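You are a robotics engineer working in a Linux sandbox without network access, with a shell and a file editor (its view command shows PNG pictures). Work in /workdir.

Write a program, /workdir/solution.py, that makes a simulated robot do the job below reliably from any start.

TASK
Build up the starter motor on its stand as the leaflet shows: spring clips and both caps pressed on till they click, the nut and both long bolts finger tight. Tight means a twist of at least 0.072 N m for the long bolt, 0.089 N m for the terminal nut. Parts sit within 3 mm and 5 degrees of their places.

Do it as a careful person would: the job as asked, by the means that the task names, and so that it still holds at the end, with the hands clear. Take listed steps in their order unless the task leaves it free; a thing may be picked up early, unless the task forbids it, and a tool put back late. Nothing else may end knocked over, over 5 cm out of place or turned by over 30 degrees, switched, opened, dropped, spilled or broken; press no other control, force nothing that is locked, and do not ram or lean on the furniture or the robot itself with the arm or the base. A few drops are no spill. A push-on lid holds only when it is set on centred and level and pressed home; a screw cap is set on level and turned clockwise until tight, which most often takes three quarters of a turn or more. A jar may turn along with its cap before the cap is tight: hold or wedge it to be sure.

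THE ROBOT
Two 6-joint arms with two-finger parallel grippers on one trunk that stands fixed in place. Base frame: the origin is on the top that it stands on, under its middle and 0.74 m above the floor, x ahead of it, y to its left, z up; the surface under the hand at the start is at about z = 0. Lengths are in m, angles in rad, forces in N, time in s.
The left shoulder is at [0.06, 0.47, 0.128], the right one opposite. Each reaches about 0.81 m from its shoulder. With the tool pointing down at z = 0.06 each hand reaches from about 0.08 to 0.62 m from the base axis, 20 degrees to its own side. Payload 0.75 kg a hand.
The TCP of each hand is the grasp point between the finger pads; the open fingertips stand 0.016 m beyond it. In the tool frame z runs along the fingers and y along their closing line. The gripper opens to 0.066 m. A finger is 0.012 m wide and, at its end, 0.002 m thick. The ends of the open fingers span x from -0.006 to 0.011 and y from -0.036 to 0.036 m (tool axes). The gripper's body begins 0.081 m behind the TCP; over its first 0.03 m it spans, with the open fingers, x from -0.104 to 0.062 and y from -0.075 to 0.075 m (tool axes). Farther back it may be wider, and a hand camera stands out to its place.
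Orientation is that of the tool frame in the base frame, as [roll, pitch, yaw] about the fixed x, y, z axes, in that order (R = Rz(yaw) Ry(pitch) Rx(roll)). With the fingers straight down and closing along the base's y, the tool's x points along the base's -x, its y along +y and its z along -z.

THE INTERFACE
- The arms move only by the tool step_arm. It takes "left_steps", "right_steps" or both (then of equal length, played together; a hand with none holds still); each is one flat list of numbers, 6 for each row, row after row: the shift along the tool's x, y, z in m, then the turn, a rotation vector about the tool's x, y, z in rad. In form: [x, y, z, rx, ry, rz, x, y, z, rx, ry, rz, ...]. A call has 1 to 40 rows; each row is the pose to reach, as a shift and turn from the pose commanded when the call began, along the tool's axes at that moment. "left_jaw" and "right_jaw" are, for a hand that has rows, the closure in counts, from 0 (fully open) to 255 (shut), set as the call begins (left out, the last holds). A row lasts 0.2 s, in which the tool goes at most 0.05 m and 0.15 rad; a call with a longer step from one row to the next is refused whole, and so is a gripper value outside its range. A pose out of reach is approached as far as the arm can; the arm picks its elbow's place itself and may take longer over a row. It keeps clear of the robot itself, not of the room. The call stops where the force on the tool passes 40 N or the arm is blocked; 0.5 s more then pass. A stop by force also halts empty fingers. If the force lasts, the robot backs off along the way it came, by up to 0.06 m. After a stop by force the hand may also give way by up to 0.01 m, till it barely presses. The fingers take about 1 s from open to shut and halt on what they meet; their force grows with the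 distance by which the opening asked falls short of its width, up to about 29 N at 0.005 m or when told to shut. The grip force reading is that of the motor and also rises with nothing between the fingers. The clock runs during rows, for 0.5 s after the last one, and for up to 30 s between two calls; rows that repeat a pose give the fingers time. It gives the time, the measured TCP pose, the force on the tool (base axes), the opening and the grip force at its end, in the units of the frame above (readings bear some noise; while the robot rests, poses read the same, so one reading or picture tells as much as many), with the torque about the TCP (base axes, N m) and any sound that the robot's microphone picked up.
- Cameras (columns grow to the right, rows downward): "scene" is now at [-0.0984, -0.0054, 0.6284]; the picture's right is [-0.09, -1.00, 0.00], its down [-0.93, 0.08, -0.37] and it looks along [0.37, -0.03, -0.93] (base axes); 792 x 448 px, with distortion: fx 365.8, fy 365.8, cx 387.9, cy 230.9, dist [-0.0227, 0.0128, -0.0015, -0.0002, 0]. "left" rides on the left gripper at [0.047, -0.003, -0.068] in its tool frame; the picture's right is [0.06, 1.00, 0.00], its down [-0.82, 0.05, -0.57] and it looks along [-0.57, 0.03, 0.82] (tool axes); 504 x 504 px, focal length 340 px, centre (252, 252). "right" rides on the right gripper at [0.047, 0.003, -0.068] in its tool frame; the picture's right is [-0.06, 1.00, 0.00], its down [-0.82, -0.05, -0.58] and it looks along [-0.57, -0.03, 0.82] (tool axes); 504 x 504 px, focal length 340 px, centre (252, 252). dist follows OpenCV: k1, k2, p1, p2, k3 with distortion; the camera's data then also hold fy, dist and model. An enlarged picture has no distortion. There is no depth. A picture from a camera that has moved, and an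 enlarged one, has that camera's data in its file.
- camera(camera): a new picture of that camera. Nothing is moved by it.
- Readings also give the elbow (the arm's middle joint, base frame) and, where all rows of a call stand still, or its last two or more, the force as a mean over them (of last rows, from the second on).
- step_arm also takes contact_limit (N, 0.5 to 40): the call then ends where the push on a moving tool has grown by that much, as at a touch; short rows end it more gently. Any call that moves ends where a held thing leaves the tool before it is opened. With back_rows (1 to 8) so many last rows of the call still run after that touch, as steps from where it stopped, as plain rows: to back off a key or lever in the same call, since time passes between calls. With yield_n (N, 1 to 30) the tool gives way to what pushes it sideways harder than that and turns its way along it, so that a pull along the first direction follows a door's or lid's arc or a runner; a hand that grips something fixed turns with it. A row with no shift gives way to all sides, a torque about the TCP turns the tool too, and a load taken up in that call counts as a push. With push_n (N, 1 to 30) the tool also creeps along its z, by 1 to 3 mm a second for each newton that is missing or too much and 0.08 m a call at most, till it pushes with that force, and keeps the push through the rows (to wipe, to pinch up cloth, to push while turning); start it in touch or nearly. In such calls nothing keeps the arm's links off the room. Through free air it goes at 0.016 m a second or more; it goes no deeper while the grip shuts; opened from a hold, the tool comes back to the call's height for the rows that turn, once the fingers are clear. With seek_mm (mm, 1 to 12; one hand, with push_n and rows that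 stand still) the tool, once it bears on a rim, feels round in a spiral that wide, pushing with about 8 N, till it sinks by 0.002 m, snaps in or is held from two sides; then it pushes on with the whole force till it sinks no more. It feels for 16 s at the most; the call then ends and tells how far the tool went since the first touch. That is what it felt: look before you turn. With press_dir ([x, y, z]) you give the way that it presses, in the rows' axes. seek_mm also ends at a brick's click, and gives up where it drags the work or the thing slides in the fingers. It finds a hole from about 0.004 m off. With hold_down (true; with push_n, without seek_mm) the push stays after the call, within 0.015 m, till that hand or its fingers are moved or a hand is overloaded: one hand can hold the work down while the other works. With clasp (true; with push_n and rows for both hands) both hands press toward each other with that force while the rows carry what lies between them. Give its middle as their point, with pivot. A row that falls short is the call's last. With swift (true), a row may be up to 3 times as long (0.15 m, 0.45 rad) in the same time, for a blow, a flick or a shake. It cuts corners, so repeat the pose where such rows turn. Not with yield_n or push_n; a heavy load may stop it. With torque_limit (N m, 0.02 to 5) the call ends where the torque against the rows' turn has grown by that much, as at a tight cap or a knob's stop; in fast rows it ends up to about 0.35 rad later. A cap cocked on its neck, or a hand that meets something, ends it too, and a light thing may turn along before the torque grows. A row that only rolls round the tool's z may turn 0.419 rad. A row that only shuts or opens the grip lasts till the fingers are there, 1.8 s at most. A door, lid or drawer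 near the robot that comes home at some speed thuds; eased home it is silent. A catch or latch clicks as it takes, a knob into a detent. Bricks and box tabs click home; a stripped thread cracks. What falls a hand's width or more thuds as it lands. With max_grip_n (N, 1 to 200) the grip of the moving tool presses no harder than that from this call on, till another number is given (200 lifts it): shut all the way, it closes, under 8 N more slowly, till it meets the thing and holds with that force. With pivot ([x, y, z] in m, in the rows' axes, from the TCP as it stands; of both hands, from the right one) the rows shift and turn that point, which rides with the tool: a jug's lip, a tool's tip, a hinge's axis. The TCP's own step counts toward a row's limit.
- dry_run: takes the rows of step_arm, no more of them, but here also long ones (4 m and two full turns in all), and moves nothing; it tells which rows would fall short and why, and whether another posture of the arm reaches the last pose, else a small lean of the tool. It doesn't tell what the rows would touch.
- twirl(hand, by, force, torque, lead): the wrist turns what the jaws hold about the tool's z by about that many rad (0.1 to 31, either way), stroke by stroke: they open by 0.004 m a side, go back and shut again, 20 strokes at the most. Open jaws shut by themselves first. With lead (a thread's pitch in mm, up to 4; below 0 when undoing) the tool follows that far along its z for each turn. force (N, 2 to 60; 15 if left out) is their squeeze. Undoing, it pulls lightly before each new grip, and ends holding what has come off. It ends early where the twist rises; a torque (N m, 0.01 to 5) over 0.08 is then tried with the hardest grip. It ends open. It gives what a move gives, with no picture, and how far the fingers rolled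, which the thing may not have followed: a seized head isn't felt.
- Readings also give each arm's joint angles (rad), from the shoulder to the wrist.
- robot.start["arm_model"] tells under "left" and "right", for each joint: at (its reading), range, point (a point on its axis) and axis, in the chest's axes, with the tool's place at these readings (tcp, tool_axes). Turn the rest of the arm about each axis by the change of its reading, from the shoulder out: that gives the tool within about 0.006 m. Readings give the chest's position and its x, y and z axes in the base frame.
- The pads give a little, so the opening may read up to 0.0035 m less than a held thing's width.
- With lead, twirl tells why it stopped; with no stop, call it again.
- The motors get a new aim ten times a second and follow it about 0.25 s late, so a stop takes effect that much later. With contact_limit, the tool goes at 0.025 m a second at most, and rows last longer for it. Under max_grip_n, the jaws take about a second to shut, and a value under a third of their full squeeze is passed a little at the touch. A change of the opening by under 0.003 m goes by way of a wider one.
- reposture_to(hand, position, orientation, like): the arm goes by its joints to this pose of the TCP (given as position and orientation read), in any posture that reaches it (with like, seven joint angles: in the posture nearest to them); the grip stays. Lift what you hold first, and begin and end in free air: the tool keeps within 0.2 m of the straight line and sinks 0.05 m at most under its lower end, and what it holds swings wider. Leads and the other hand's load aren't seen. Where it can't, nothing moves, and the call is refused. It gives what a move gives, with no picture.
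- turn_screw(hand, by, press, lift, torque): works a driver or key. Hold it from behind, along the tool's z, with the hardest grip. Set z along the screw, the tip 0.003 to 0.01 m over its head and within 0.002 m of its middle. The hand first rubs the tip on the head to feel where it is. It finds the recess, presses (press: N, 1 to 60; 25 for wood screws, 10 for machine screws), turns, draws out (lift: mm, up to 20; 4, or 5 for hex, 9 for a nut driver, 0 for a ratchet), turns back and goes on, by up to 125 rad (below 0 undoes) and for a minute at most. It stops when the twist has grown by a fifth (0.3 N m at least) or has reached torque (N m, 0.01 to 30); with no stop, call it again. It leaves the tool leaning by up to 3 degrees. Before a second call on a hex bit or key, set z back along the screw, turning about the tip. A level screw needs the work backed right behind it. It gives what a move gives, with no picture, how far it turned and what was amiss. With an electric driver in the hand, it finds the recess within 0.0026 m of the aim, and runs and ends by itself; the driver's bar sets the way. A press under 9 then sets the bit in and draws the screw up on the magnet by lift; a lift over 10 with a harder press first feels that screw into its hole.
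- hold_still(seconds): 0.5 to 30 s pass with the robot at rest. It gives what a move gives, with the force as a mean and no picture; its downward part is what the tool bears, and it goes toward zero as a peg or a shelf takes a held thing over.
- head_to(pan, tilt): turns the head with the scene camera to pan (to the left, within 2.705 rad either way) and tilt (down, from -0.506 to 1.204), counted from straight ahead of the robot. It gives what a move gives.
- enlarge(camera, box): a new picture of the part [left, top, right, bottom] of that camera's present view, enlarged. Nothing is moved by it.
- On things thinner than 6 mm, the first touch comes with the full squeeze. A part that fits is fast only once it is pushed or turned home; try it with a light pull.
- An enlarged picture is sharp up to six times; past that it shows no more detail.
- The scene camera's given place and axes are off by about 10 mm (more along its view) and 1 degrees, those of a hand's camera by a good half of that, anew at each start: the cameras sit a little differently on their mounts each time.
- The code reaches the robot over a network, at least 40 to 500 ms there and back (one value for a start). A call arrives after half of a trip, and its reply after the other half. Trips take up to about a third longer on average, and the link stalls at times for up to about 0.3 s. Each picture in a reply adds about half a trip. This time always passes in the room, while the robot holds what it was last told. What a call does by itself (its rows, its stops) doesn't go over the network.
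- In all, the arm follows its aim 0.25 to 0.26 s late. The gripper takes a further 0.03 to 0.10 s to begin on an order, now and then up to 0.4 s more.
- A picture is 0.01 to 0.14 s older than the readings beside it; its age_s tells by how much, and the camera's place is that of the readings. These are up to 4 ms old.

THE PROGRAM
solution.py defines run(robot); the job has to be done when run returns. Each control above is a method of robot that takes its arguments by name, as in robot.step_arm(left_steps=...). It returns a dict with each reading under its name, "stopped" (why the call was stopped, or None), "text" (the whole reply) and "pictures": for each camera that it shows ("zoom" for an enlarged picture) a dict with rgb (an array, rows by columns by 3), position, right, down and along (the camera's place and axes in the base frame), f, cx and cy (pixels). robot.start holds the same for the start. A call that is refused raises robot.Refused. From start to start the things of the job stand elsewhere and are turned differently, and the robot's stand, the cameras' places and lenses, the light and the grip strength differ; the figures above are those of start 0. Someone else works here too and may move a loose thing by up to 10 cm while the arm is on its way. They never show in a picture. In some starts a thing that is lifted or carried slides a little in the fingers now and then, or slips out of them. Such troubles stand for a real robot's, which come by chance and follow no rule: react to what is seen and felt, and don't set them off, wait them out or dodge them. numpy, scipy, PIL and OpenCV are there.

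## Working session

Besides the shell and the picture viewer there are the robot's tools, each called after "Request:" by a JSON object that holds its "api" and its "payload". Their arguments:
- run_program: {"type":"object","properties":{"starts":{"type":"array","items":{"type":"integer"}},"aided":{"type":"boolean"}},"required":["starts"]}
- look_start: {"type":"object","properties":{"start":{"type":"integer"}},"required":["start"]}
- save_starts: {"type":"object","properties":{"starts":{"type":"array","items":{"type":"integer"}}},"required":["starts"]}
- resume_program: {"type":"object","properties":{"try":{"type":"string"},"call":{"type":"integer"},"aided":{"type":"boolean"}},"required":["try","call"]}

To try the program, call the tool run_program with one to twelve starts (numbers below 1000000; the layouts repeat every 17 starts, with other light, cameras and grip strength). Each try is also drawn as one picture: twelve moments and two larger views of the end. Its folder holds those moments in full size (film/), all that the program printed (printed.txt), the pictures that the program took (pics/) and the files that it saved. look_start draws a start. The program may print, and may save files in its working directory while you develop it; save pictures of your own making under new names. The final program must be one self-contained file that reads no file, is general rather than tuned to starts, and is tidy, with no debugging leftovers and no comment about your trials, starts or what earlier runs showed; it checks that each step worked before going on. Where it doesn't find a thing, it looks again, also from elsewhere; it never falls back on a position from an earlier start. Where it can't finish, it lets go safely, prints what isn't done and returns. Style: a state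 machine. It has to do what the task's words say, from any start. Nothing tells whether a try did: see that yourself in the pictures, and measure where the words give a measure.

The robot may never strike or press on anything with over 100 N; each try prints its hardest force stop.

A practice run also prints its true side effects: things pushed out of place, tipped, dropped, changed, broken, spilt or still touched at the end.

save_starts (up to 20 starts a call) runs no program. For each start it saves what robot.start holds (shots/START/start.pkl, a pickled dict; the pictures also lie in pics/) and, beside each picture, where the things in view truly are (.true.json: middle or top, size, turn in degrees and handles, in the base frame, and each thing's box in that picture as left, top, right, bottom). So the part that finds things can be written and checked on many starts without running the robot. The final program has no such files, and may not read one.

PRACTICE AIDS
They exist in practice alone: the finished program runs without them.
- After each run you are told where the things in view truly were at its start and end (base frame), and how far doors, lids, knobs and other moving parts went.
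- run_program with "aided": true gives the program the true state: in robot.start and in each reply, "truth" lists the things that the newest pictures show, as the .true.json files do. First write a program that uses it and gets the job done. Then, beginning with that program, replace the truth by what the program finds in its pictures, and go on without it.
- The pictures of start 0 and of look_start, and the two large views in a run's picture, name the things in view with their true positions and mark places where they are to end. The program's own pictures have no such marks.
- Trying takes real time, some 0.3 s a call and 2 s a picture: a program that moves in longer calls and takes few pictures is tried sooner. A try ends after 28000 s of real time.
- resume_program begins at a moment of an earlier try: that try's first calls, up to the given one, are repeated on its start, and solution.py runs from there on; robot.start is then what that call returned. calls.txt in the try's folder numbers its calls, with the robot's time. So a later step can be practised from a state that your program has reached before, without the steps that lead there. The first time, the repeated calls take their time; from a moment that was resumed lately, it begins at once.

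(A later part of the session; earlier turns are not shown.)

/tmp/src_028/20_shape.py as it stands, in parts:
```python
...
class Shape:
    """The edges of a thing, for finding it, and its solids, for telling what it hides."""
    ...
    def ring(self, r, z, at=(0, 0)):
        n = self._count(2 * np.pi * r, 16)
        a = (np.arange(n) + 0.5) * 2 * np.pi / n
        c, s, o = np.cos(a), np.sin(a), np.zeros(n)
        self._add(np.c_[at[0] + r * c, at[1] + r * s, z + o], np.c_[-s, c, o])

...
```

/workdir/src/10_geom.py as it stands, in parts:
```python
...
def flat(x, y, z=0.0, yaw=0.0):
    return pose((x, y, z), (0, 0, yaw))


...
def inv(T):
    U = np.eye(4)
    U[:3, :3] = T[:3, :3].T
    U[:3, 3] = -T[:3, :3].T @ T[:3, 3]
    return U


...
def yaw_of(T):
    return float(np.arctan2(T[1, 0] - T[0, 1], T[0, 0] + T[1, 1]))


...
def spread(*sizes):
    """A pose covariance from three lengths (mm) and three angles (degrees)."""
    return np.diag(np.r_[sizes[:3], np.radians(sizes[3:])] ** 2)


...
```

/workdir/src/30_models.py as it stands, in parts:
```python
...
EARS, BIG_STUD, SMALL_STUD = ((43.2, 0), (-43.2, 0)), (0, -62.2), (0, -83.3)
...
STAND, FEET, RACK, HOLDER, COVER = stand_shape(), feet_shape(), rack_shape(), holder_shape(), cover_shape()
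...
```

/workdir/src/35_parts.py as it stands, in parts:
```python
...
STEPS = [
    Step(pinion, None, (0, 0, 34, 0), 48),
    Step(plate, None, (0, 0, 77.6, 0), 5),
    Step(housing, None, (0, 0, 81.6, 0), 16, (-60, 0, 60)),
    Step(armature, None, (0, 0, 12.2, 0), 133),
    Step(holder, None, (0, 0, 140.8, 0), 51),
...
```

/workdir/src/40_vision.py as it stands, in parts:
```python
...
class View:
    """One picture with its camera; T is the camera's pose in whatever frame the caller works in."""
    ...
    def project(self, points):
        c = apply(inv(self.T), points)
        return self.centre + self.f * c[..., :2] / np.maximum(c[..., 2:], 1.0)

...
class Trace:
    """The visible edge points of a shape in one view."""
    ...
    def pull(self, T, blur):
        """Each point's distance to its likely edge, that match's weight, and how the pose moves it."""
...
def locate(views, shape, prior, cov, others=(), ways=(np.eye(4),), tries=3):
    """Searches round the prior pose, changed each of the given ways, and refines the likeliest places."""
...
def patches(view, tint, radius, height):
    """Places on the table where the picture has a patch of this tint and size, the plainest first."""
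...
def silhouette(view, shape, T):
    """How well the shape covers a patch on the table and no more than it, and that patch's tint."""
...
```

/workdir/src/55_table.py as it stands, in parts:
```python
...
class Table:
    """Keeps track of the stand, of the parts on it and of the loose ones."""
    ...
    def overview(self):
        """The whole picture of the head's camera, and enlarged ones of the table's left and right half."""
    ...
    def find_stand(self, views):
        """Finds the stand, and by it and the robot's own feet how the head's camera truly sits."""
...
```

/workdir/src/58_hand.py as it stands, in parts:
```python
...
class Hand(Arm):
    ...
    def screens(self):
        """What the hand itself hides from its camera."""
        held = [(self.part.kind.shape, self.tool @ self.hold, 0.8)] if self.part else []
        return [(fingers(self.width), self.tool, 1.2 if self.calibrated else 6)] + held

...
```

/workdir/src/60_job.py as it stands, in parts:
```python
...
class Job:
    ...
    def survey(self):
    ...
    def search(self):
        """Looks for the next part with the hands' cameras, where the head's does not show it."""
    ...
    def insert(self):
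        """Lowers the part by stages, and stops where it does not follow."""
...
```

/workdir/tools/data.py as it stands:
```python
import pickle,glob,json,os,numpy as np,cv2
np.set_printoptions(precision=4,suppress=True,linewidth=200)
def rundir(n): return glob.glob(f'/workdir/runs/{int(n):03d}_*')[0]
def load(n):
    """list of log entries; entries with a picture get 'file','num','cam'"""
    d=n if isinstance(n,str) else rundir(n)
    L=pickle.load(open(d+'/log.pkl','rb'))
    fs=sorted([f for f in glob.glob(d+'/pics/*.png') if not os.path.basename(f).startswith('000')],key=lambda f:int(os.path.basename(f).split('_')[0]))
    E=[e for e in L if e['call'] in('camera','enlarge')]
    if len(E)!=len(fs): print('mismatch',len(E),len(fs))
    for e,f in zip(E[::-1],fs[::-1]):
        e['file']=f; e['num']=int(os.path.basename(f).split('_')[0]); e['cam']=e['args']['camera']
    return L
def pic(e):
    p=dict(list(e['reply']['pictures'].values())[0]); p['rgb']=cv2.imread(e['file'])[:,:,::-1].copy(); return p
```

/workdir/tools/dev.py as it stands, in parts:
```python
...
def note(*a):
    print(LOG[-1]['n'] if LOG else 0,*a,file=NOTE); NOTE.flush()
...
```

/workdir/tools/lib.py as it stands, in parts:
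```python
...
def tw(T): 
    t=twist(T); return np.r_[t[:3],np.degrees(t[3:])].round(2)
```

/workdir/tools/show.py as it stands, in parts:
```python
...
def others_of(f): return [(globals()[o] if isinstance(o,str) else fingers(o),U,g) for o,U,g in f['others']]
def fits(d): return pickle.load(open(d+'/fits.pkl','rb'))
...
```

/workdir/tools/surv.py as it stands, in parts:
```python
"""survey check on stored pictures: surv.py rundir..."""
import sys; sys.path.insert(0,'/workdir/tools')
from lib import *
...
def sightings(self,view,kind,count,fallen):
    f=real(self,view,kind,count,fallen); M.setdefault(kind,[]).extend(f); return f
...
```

View /tmp/a.png

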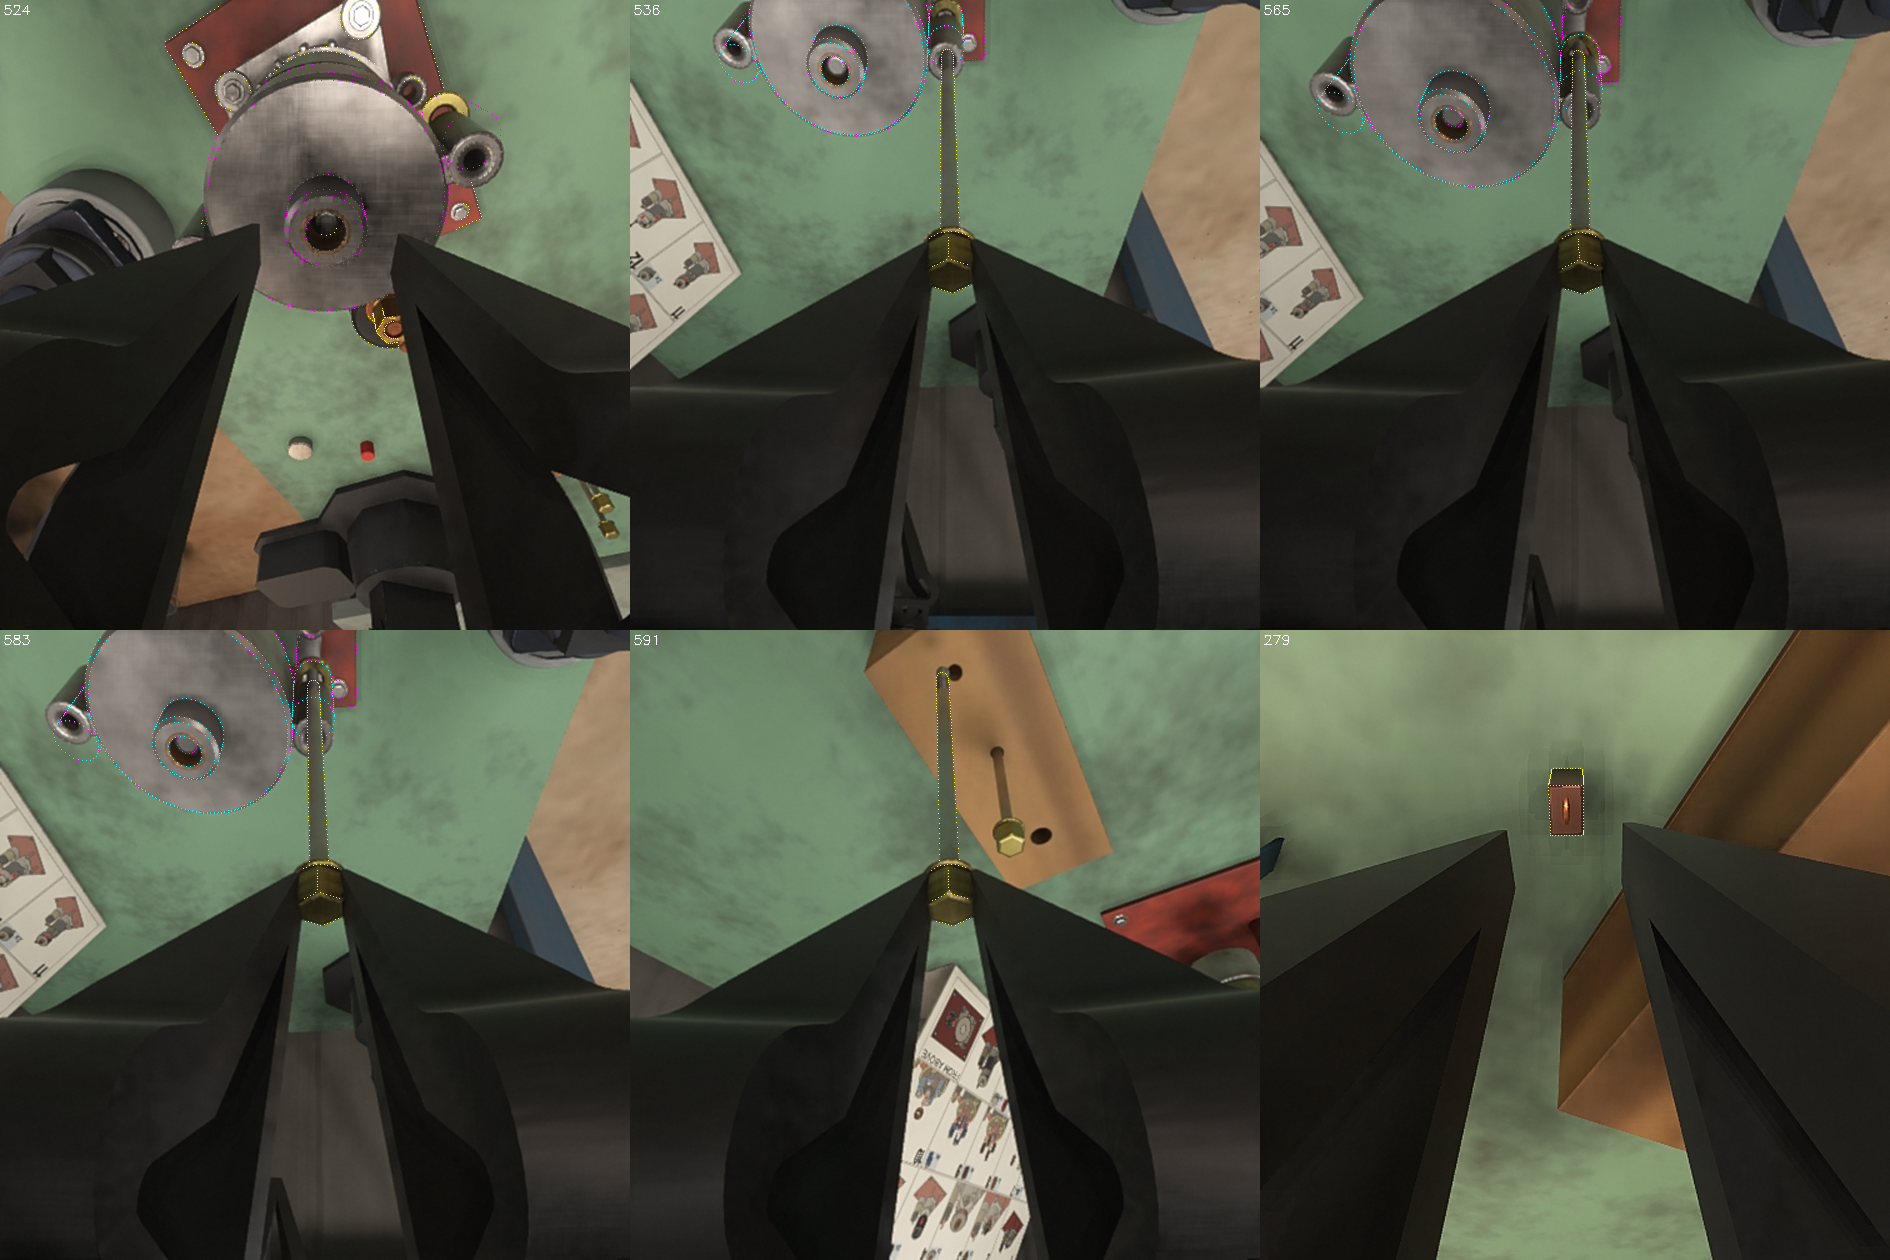

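```bash
cd /workdir; python tools/surv.py 030 2>&1 | cut -c1-260; cat > /tmp/s3.py <<'EOF'
import sys; sys.path.insert(0,'/workdir/tools')
from lib import *
class R:
    def __init__(s,pics): s.pics=pics; s.k=0
    def camera(s,camera,name='scene'): s.k+=1; return dict(pictures={name:s.pics[(s.k-1)%3]})
    def enlarge(s,camera,box): return s.camera(camera,'zoom')
d='/workdir/runs/030_start70'
pics=[pic(e) for e in load(d) if 'file' in e and e['cam']=='scene'][:3]
t=Table(R(pics)); V=t.overview(); t.find_stand(V); v=V[1]; kind=housing
P=patches(v,kind.tint,kind.radius,0.6*kind.height)
print([(p[:2].round(),t.room.screens(p,v.T[:3,3])) for p in P[:10]])
fit=locate([v],kind.shape,flat(57,93),spread(11,11,1,.4,.4,10),tries=4); print(fit.score,tw(fit.T),silhouette(v,kind.shape,fit.T))
for k in (housing,cover,plate): print(k.name,[(round(m,2),T[:2,3].round()) for m,k,T in t.sightings(v,k,1,False)])
cv2.imwrite('/tmp/a.png',(v.covered*255).astype(np.uint8))
EOF
python /tmp/s3.py
```

```text
/030_start67 miss [] err (np.float64(18.1), 'strapped brush holder') weak [(1.08, 'spring clip'), (1.18, 'spring clip')] false [(1.12, 'brush', []), (1.04, 'thrust collar', ['terminal nut'])]
/030_start70 miss ['end cover'] err (np.float64(160.3), 'field housing') weak [(1.26, 'terminal nut'), (1.33, 'spring clip')] false [(1.5, 'end cover', ['field housing']), (1.25, 'field housing', [])]
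/030_start71 miss [] err (np.float64(18.6), 'strapped brush holder') weak [(1.16, 'spring clip'), (1.24, 'terminal nut')] false [(1.09, 'thrust collar', ['terminal nut']), (1.01, 'thrust collar', ['terminal nut'])]
/030_start73 miss [] err (np.float64(18.6), 'strapped brush holder') weak [(1.02, 'terminal nut'), (1.22, 'spring clip')] false [(0.95, 'terminal nut', ['thrust collar']), (0.92, 'terminal nut', ['thrust collar'])]
/030_start75 miss [] err (np.float64(18.5), 'strapped brush holder') weak [(1.03, 'spring clip'), (1.19, 'terminal nut')] false [(1.11, 'thrust collar', ['terminal nut']), (0.92, 'terminal nut', ['thrust collar'])]
/030_start77 miss [] err (np.float64(18.6), 'strapped brush holder') weak [(1.19, 'terminal nut'), (1.32, 'spring clip')] false [(1.36, 'field housing', ['end cover']), (1.11, 'thrust collar', ['terminal nut'])]
/030_start78 miss [] err (np.float64(18.3), 'strapped brush holder') weak [(1.1, 'terminal nut'), (1.15, 'spring clip')] false [(1.19, 'field housing', ['end cover']), (0.92, 'thrust collar', ['terminal nut'])]
/030_start79 miss [] err (np.float64(18.5), 'strapped brush holder') weak [(1.33, 'terminal nut'), (1.34, 'spring clip')] false [(1.08, 'thrust collar', ['terminal nut']), (1.04, 'thrust collar', ['terminal nut'])]
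[(array([131., 504.]), True), (array([106., 442.]), True), (array([ 16., 397.]), False), (array([ 21., 241.]), False), (array([186.,   7.]), True), (array([ 73., 103.]), False), (array([ 8., -6.]), True), (array([219., -69.]), True), (array([142., 168.]), False), (array([389., 134.]), False)]
0.5034109825923467 [ 55.28  92.62  -0.17   0.2    0.28 -13.77] (0.7706582178232333, array([ 0.1204,  0.0831, -0.655 ], dtype=float32))
field housing [(np.float64(1.24), array([55., 92.]))]
end cover [(np.float64(1.5), array([ 33., 252.]))]
centre plate [(np.float64(1.55), array([154., 176.]))]
```

View /tmp/a.png

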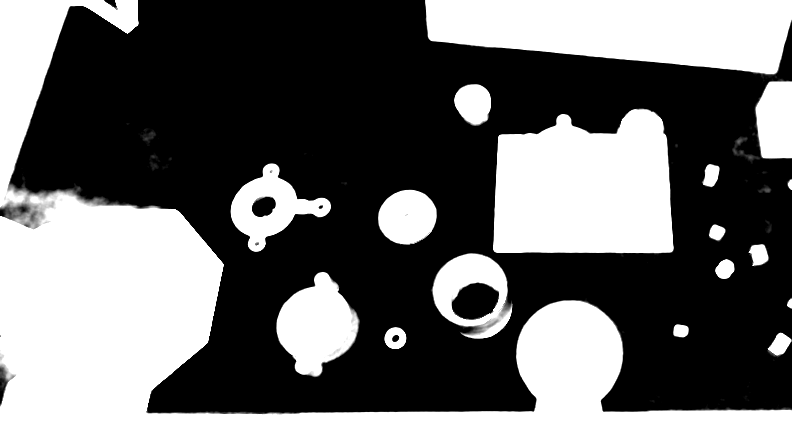

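```bash
cd /workdir && cat >> /tmp/s3.py <<'EOF'
v=V[2]
for k in (housing,cover,plate): print(k.name,[(round(m,2),T[:2,3].round(),v.project(T[:3,3]).round()) for m,k,T in t.sightings(v,k,1,False)],v.size)
EOF
python /tmp/s3.py | tail -3
```

```text
field housing [(np.float64(1.25), array([56., 94.]), array([133., 307.]))] [792 447]
end cover [] [792 447]
centre plate [(np.float64(1.54), array([154., 176.]), array([ 63., 222.]))] [792 447]
```

```bash
cd /workdir && cat >> /tmp/s3.py <<'EOF'
print('---')
real=Table.sightings
def sg(self,view,kind,count,fallen):
    f=real(self,view,kind,count,fallen)
    if kind.radius>=20: print(kind.name,count,[(round(m,2),T[:3,3].round()) for m,k,T in f])
    return f
Table.sightings=sg
t=Table(R(pics)); t.survey([s.kind for s in STEPS]); print([(p.kind.name,p.T[:2,3].round()) for p in t.loose])
EOF
python /tmp/s3.py | sed -n '/---/,$p' | cut -c1-400
```

```text
---
end cover 1 [(np.float64(1.5), array([ 33., 252.,   0.]))]
brush holder 1 [(np.float64(1.44), array([166., 334.,   0.]))]
field housing 1 [(np.float64(1.24), array([55., 92.,  0.]))]
drive pinion 1 [(np.float64(1.5), array([287., 109.,   0.]))]
centre plate 1 [(np.float64(1.55), array([154., 176.,   0.]))]
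end cover 1 []
brush holder 1 []
field housing 1 [(np.float64(1.25), array([56., 94.,  0.])), (np.float64(1.53), array([ 33., 251.,   0.]))]
drive pinion 1 [(np.float64(1.51), array([287., 109.,   0.]))]
centre plate 1 [(np.float64(1.54), array([154., 176.,   0.])), (np.float64(0.95), array([ 33., 246.,   0.]))]
[('armature', array([ 263., -254.])), ('long bolt', array([ 261., -310.])), ('long bolt', array([ 261., -350.])), ('centre plate', array([154., 176.])), ('field housing', array([ 33., 251.])), ('drive pinion', array([287., 109.])), ('brush holder', array([166., 334.])), ('spring clip', array([  13., -210.])), ('brush', array([  56., -233.])), ('brush', array([ 193., -251.])), ('spring clip', array
```

```bash
cd /workdir && for r in runs/030_start{67,71,75,77,78,79}; do sed -n '/CHOOSE end cover/,/BOOK/p' $r/note.txt | grep -E "sight COVER|  part" | cut -c1-90 | awk '{printf "%s;",$0} END{print ""}' | tr -s ' '; done; python tools/show.py 030_start79 503 509 511 --sc 1.25 --cols 3
```

```text
523 sight COVER 0.68 472 [-0.5 -0.3 1.1 -0.1 0.1 0.1] ± [0.2 0.2 0.4 0.2 0.3];523 part [-0.6 -0.3 0.2 -0. 0. 0.1] [-140.3 305.8 0.2] 159 ;548 sight COVER 0.69 470 [ 0.1 -0.2 0.1 0.7 -0. 0. ] ± [0.1 0.2 0.4 0.2 0.2];
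462 sight COVER 0.66 627 [ 1.1 -0.5 1.3 -0.1 -0.1 0.1] ± [0.1 0.2 0.3 0.2 0.2];462 part [ 1.2 -0.4 0.3 -0. -0. 0.1] [-144.3 286.2 0.3] -7 ;486 sight COVER 0.62 592 [-0.2 0.3 0.3 -0.4 0.2 0.3] ± [0.1 0.2 0.3 0.2 0.2];
522 sight COVER 0.61 453 [-0.3 1.3 0.9 -0.1 0.1 -0.1] ± [0.2 0.2 0.4 0.2 0.3];522 part [-0.4 1.2 0.2 -0. 0. -0.1] [-142.1 301.5 0.2] 156 ;544 sight COVER 0.64 419 [-0.2 0.1 -0.3 0.1 0.1 -1.1] ± [0.2 0.2 0.4 0.2 0.2];
447 sight COVER 0.64 624 [-0.2 1.6 0.7 0. 0.1 0. ] ± [0.1 0.2 0.3 0.2 0.2];447 part [-0.2 1.5 0.2 -0. 0. 0. ] [-137.4 241.8 0.2] 168 ;467 sight COVER 0.61 582 [-0.4 0. 0. 0.2 -0.2 -0.2] ± [0.1 0.2 0.3 0.2 0.2];
497 sight COVER 0.62 545 [ 1. 1.8 1.2 0.2 0. -0.3] ± [0.1 0.2 0.3 0.2 0.2];497 part [ 0.9 1.5 0.3 0. 0. -0.3] [-139.8 239.9 0.3] 169 ;517 sight COVER 0.58 522 [ 0.1 0.3 0.4 0.3 -0.3 -0.2] ± [0.1 0.1 0.3 0.2 0.2];
503 sight COVER 0.65 526 [-0.5 0.7 0.5 -0. 0.1 -0.1] ± [0.1 0.2 0.3 0.2 0.2];503 part [-0.5 0.7 0.1 -0. 0. -0.1] [-136.1 291.8 0.1] -180 ;524 sight COVER 0.56 480 [ 0. 0.1 0.4 0.3 -0.4 0.9] ± [0.1 0.2 0.3 0.2 0.2];
```

View /tmp/a.png

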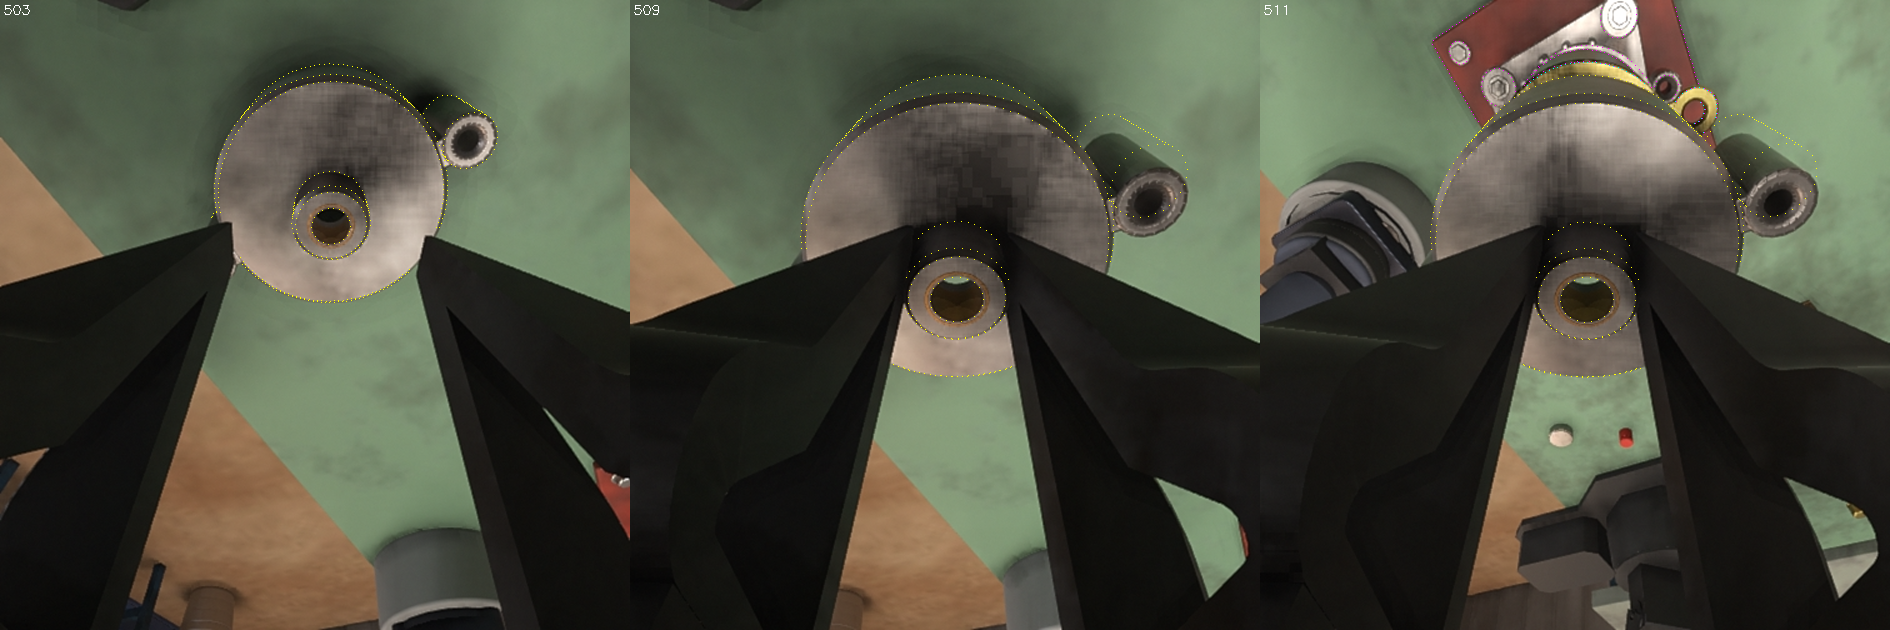

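```bash
cd /workdir && cat > /tmp/c1.py <<'EOF'
import sys; sys.path.insert(0,'/workdir/tools')
from lib import *
from show import others_of
for d in sorted(glob.glob('/workdir/runs/0[23]*')):
    if not os.path.exists(d+'/fits.pkl'): continue
    F=[f for f in pickle.load(open(d+'/fits.pkl','rb')) if f['name']=='COVER' and f['what']=='held']
    if not F: continue
    L={e['n']:e for e in load(d)}; f=F[0]
    if 'file' not in L[f['n']]: continue
    v=View(pic(L[f['n']]),f['cam']); T=f['fit']['T']
    A=np.arange(-30,31,1.); sc=[]
    for a in A:
        t=Trace(v,COVER,T@flat(0,0,0,np.radians(a)),others_of(f)); t.search(3); sc.append(t.pull(T@flat(0,0,0,np.radians(a)),0.8)[3].sum()-0.35*len(t.index))
    sc=np.array(sc); y=inv(f['fit']['prior'])[:3,1]
    print(d[-12:],'closing dir',round(np.degrees(np.arctan2(y[1],y[0]))%180),'spin',A[sc.argmax()]+round(np.degrees(yaw_of(inv(f['fit']['prior'])@T))),'peak',round(sc.max()),'median',round(np.median(sc)),len(t.index))
EOF
python /tmp/c1.py 2>&1 | grep -v mismatch; sed -n 1,127p src/20_shape.py
```

```text
/020_start21 closing dir 180 spin 0.0 peak 100 median 50 464
/028_start35 closing dir 180 spin 0.0 peak 110 median 65 406
/028_start46 closing dir 0 spin 0.0 peak 141 median 92 460
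/028_start47 closing dir 0 spin 0.0 peak 141 median 92 466
/029_start52 closing dir 180 spin 0.0 peak 153 median 111 466
/029_start63 closing dir 180 spin 0.0 peak 128 median 80 466
/029_start64 closing dir 0 spin 0.0 peak 156 median 105 459
/030_start67 closing dir 180 spin 0.0 peak 131 median 79 387
/030_start71 closing dir 0 spin 0.0 peak 156 median 98 491
/030_start75 closing dir 30 spin 8.0 peak 96 median 66 397
/030_start77 closing dir 0 spin 0.0 peak 167 median 113 472
/030_start78 closing dir 180 spin 0.0 peak 155 median 104 445
/030_start79 closing dir 150 spin -7.0 peak 127 median 103 469

# ---------------------------------------------------------------- shapes

class Shape:
    """The edges of a thing, for finding it, and its solids, for telling what it hides."""

    def __init__(self, spacing=1.5):
        self.spacing = spacing
        self.points, self.tangents = np.zeros((0, 3)), np.zeros((0, 3))
        self.walls, self.tubes, self.blocks = [], [], []

    def _count(self, length, least):
        return max(least, int(length / self.spacing))

    def _add(self, points, tangents):
        self.points = np.vstack([self.points, points])
        self.tangents = np.vstack([self.tangents, tangents])

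    def ring(self, r, z, at=(0, 0)):
        n = self._count(2 * np.pi * r, 16)
        a = (np.arange(n) + 0.5) * 2 * np.pi / n
        c, s, o = np.cos(a), np.sin(a), np.zeros(n)
        self._add(np.c_[at[0] + r * c, at[1] + r * s, z + o], np.c_[-s, c, o])

    def line(self, a, b):
        a, b = np.array(a, float), np.array(b, float)
        length = np.linalg.norm(b - a)
        n = self._count(length, 2)
        self._add(a + np.outer((np.arange(n) + 0.7) / (n + 0.4), b - a), np.tile((b - a) / length, (n, 1)))

    def outline(self, corners):
        for a, b in zip(corners, corners[1:]):
            self.line(a, b)

    def tube(self, r, z0, z1, bore=0.0, at=(0, 0), outline=True):
        self.tubes.append((at[0], at[1], z0, z1, bore, r))
        if outline:
            n = self._count(z1 - z0, 2)
            self.walls += [(at[0], at[1], z0 + (z1 - z0) * (i + 0.7) / (n + 0.4), r) for i in range(n)]

    def turned(self, rings=(), walls=(), fill=(), at=(0, 0)):
        """Adds a round body: its rings (r, z), its walls and its unseen fill (r, z0, z1 and any bore)."""
        for ring in rings:
            self.ring(*ring, at=at)
        for wall in walls:
            self.tube(*wall, at=at)
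        for solid in fill:
            self.tube(*solid, at=at, outline=False)
        return self

    def hull(self, corners):
        self.blocks.append(np.unique(ConvexHull(corners).equations.round(6), axis=0))

    def prism(self, corners, z0, z1, edges="tbs"):
        """A convex upright prism; edges names which of its top, bottom and side edges show."""
        corners = [tuple(c) for c in corners]
        self.hull([c + (z,) for c in corners for z in (z0, z1)])
        for a, b in zip(corners, corners[1:] + corners[:1]):
            if "t" in edges:
                self.line(a + (z1,), b + (z1,))
            if "b" in edges:
                self.line(a + (z0,), b + (z0,))
            if "s" in edges:
                self.line(a + (z0,), a + (z1,))

    def box(self, x0, x1, y0, y1, z0, z1, edges="tbs", yaw=0.0):
        corners = apply(flat(0, 0, 0, yaw), [(x0, y0, 0), (x1, y0, 0), (x1, y1, 0), (x0, y1, 0)])
        self.prism(corners[:, :2], z0, z1, edges)

    def hexagon(self, flats, z0, z1, at=(0, 0), edges="tbs", yaw=0.0):
        a = yaw + np.arange(6) * np.pi / 3
        self.prism(np.c_[np.cos(a), np.sin(a)] * flats / np.sqrt(3) + at, z0, z1, edges)

    def add(self, other, T):
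        """Takes in another shape that stands upright at T."""
        T = flat(*T[:3, 3], yaw_of(T))
        R, t = T[:3, :3], T[:3, 3]
        self._add(apply(T, other.points), other.tangents @ R.T)
        self.walls += [(*apply(T, wall[:3]), wall[3]) for wall in other.walls]
        self.tubes += [(*apply(T, tube[:3]), tube[3] + t[2], *tube[4:]) for tube in other.tubes]
        self.blocks += [np.c_[faces[:, :3] @ R.T, faces[:, 3] - faces[:, :3] @ R.T @ t] for faces in other.blocks]

    def outside(self):
        """A few points on its outside."""
        a = np.arange(8) * np.pi / 4
        rims = [np.c_[x + r * np.cos(a), y + r * np.sin(a), z + 0 * a] for x, y, z0, z1, _, r in self.tubes for z in (z0, z1)]
        return np.vstack(rims + [self.points[::len(self.points) // 30 + 1]])

    def edges(self, eye):
        """Points and directions of all edges, with the outlines of round walls as seen from eye."""
        if not self.walls:
            return self.points, self.tangents
        w = np.array(self.walls)
        to_eye = eye[:2] - w[:, :2]
        aside = np.arccos(np.clip(w[:, 3] / np.linalg.norm(to_eye, axis=1), -1, 1))
        heading = np.arctan2(to_eye[:, 1], to_eye[:, 0])
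        rims = [np.c_[w[:, 0] + w[:, 3] * np.cos(a), w[:, 1] + w[:, 3] * np.sin(a), w[:, 2]]
                for a in (heading - aside, heading + aside)]
        return np.vstack([self.points] + rims), np.vstack([self.tangents, np.tile((0, 0, 1.0), (2 * len(w), 1))])

    def hides(self, points, eye, grow=-0.05):
        """Which points lie behind this thing as seen from eye, with its solids grown by so much."""
        ray = eye - points
        length = np.linalg.norm(ray, axis=1)
        ray = ray / length[:, None]
        ray[np.abs(ray) < 1e-9] = 1e-9
        hidden = np.zeros(len(points), bool)
        if self.tubes:
            x, y, z0, z1, bore, r = np.array(self.tubes).T[:, :, None]
            a, b = (z0 - grow - points[:, 2]) / ray[:, 2], (z1 + grow - points[:, 2]) / ray[:, 2]
            enter, leave = np.maximum(np.minimum(a, b), 0), np.minimum(np.maximum(a, b), length)
            dx, dy, level = points[:, 0] - x, points[:, 1] - y, ray[:, 0] ** 2 + ray[:, 1] ** 2
            nearest = -(dx * ray[:, 0] + dy * ray[:, 1]) / level
            miss = dx ** 2 + dy ** 2 - nearest ** 2 * level

            def within(radius):
                half = np.sqrt(np.maximum(radius ** 2 - miss, 0) / level)
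                return np.maximum(np.minimum(nearest + half, leave) - np.maximum(nearest - half, enter), 0)
            hidden |= (within(r + grow) - within(np.maximum(bore - grow, 0) * (bore > 0)) > 0.05).any(0)
        for faces in self.blocks:
            rate = ray @ faces[:, :3].T
            rate[np.abs(rate) < 1e-9] = 1e-9
            t = (grow - faces[:, 3] - points @ faces[:, :3].T) / rate
            enter = np.maximum(np.where(rate < 0, t, -np.inf).max(1), 0)
            hidden |= np.minimum(np.where(rate > 0, t, np.inf).min(1), length) - enter > 0.05
        return hidden
```

```bash
cd /workdir && cat > /tmp/c2.py <<'EOF'
import re,glob,numpy as np
D=[]
for f in sorted(glob.glob('/workdir/runs/0[23]*/note.txt')):
    t=open(f).read()
    for blk in t.split('CHOOSE long bolt')[1:]:
        blk=blk.split('CHOOSE')[0].split('trouble')[0]; w=None
        for l in blk.splitlines():
            m=re.search(r'grasped ([\d.]+)',l)
            if m: w=float(m[1])
            m=re.search(r'rolled ([\d.]+) \[(.*?)\]',l)
            if m: r=float(m[1]); z=float(m[2].split()[2]); D.append((116.7-z-max(0,5.2-r*0.1273),w))
D=np.array(D); print(len(D),D[:,0].mean(),D[:,0].std())
for a in range(106,118): 
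    s=D[(D[:,0]>=a)&(D[:,0]<a+1),1]; print(a,len(s),np.sort(s)[::-1][:8])
EOF
python /tmp/c2.py
cat > /tmp/c3.py <<'EOF'
import sys; sys.path.insert(0,'/workdir/tools')
from lib import *
from show import others_of
R=np.arange(2.4,8,0.2); tot=np.zeros(len(R)); n=0
for d in sorted(glob.glob('/workdir/runs/0[23]*')):
    if not os.path.exists(d+'/fits.pkl') or d[-2:] in('75','79'): continue
    F=[f for f in pickle.load(open(d+'/fits.pkl','rb')) if f['name']=='COVER']
    if not F: continue
    L={e['n']:e for e in load(d)}
    for f in F[:4]:
        if 'file' not in L[f['n']]: continue
        v=View(pic(L[f['n']]),f['cam']); T=f['fit']['T']; row=[]
        for r in R:
            s=Shape(0.5); [s.ring(r,31.7,at) for at in EARS]
            t=Trace(v,s,T,others_of(f))
            if len(t.index)<20: break
            t.search(3); row.append(t.pull(T,0.6)[3].mean())
        else: tot+=row; n+=1
print(n,dict(zip(R.round(1).tolist(),(tot/n).round(2).tolist())))
EOF
python /tmp/c3.py | tail -1
```

```text
156 111.92959564102566 1.3716633737187527
106 0 []
107 0 []
108 6 [10.1  9.   8.9  8.8  8.8  8.6]
109 2 [9.1 9. ]
110 26 [9.2 9.1 9.1 9.1 9.  9.  9.  9. ]
111 48 [9.2 9.2 9.2 9.1 9.1 9.1 9.1 9. ]
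112 49 [9.4 9.3 9.3 9.2 9.1 9.1 9.1 9.1]
113 18 [9.3 9.3 9.1 9.  9.  9.  9.  9. ]
114 4 [9.  8.9 8.9 8.9]
115 0 []
116 2 [9.1 9. ]
117 1 [8.9]
41 {2.4: 0.23, 2.6: 0.19, 2.8: 0.17, 3.0: 0.16, 3.2: 0.16, 3.4: 0.18, 3.6: 0.23, 3.8: 0.29, 4.0: 0.35, 4.2: 0.4, 4.4: 0.38, 4.6: 0.33, 4.8: 0.27, 5.0: 0.21, 5.2: 0.18, 5.4: 0.14, 5.6: 0.13, 5.8: 0.11, 6.0: 0.14, 6.2: 0.25, 6.4: 0.38, 6.6: 0.37, 6.8: 0.34, 7.0: 0.4, 7.2: 0.52, 7.4: 0.47, 7.6: 0.33, 7.8: 0.22}
```

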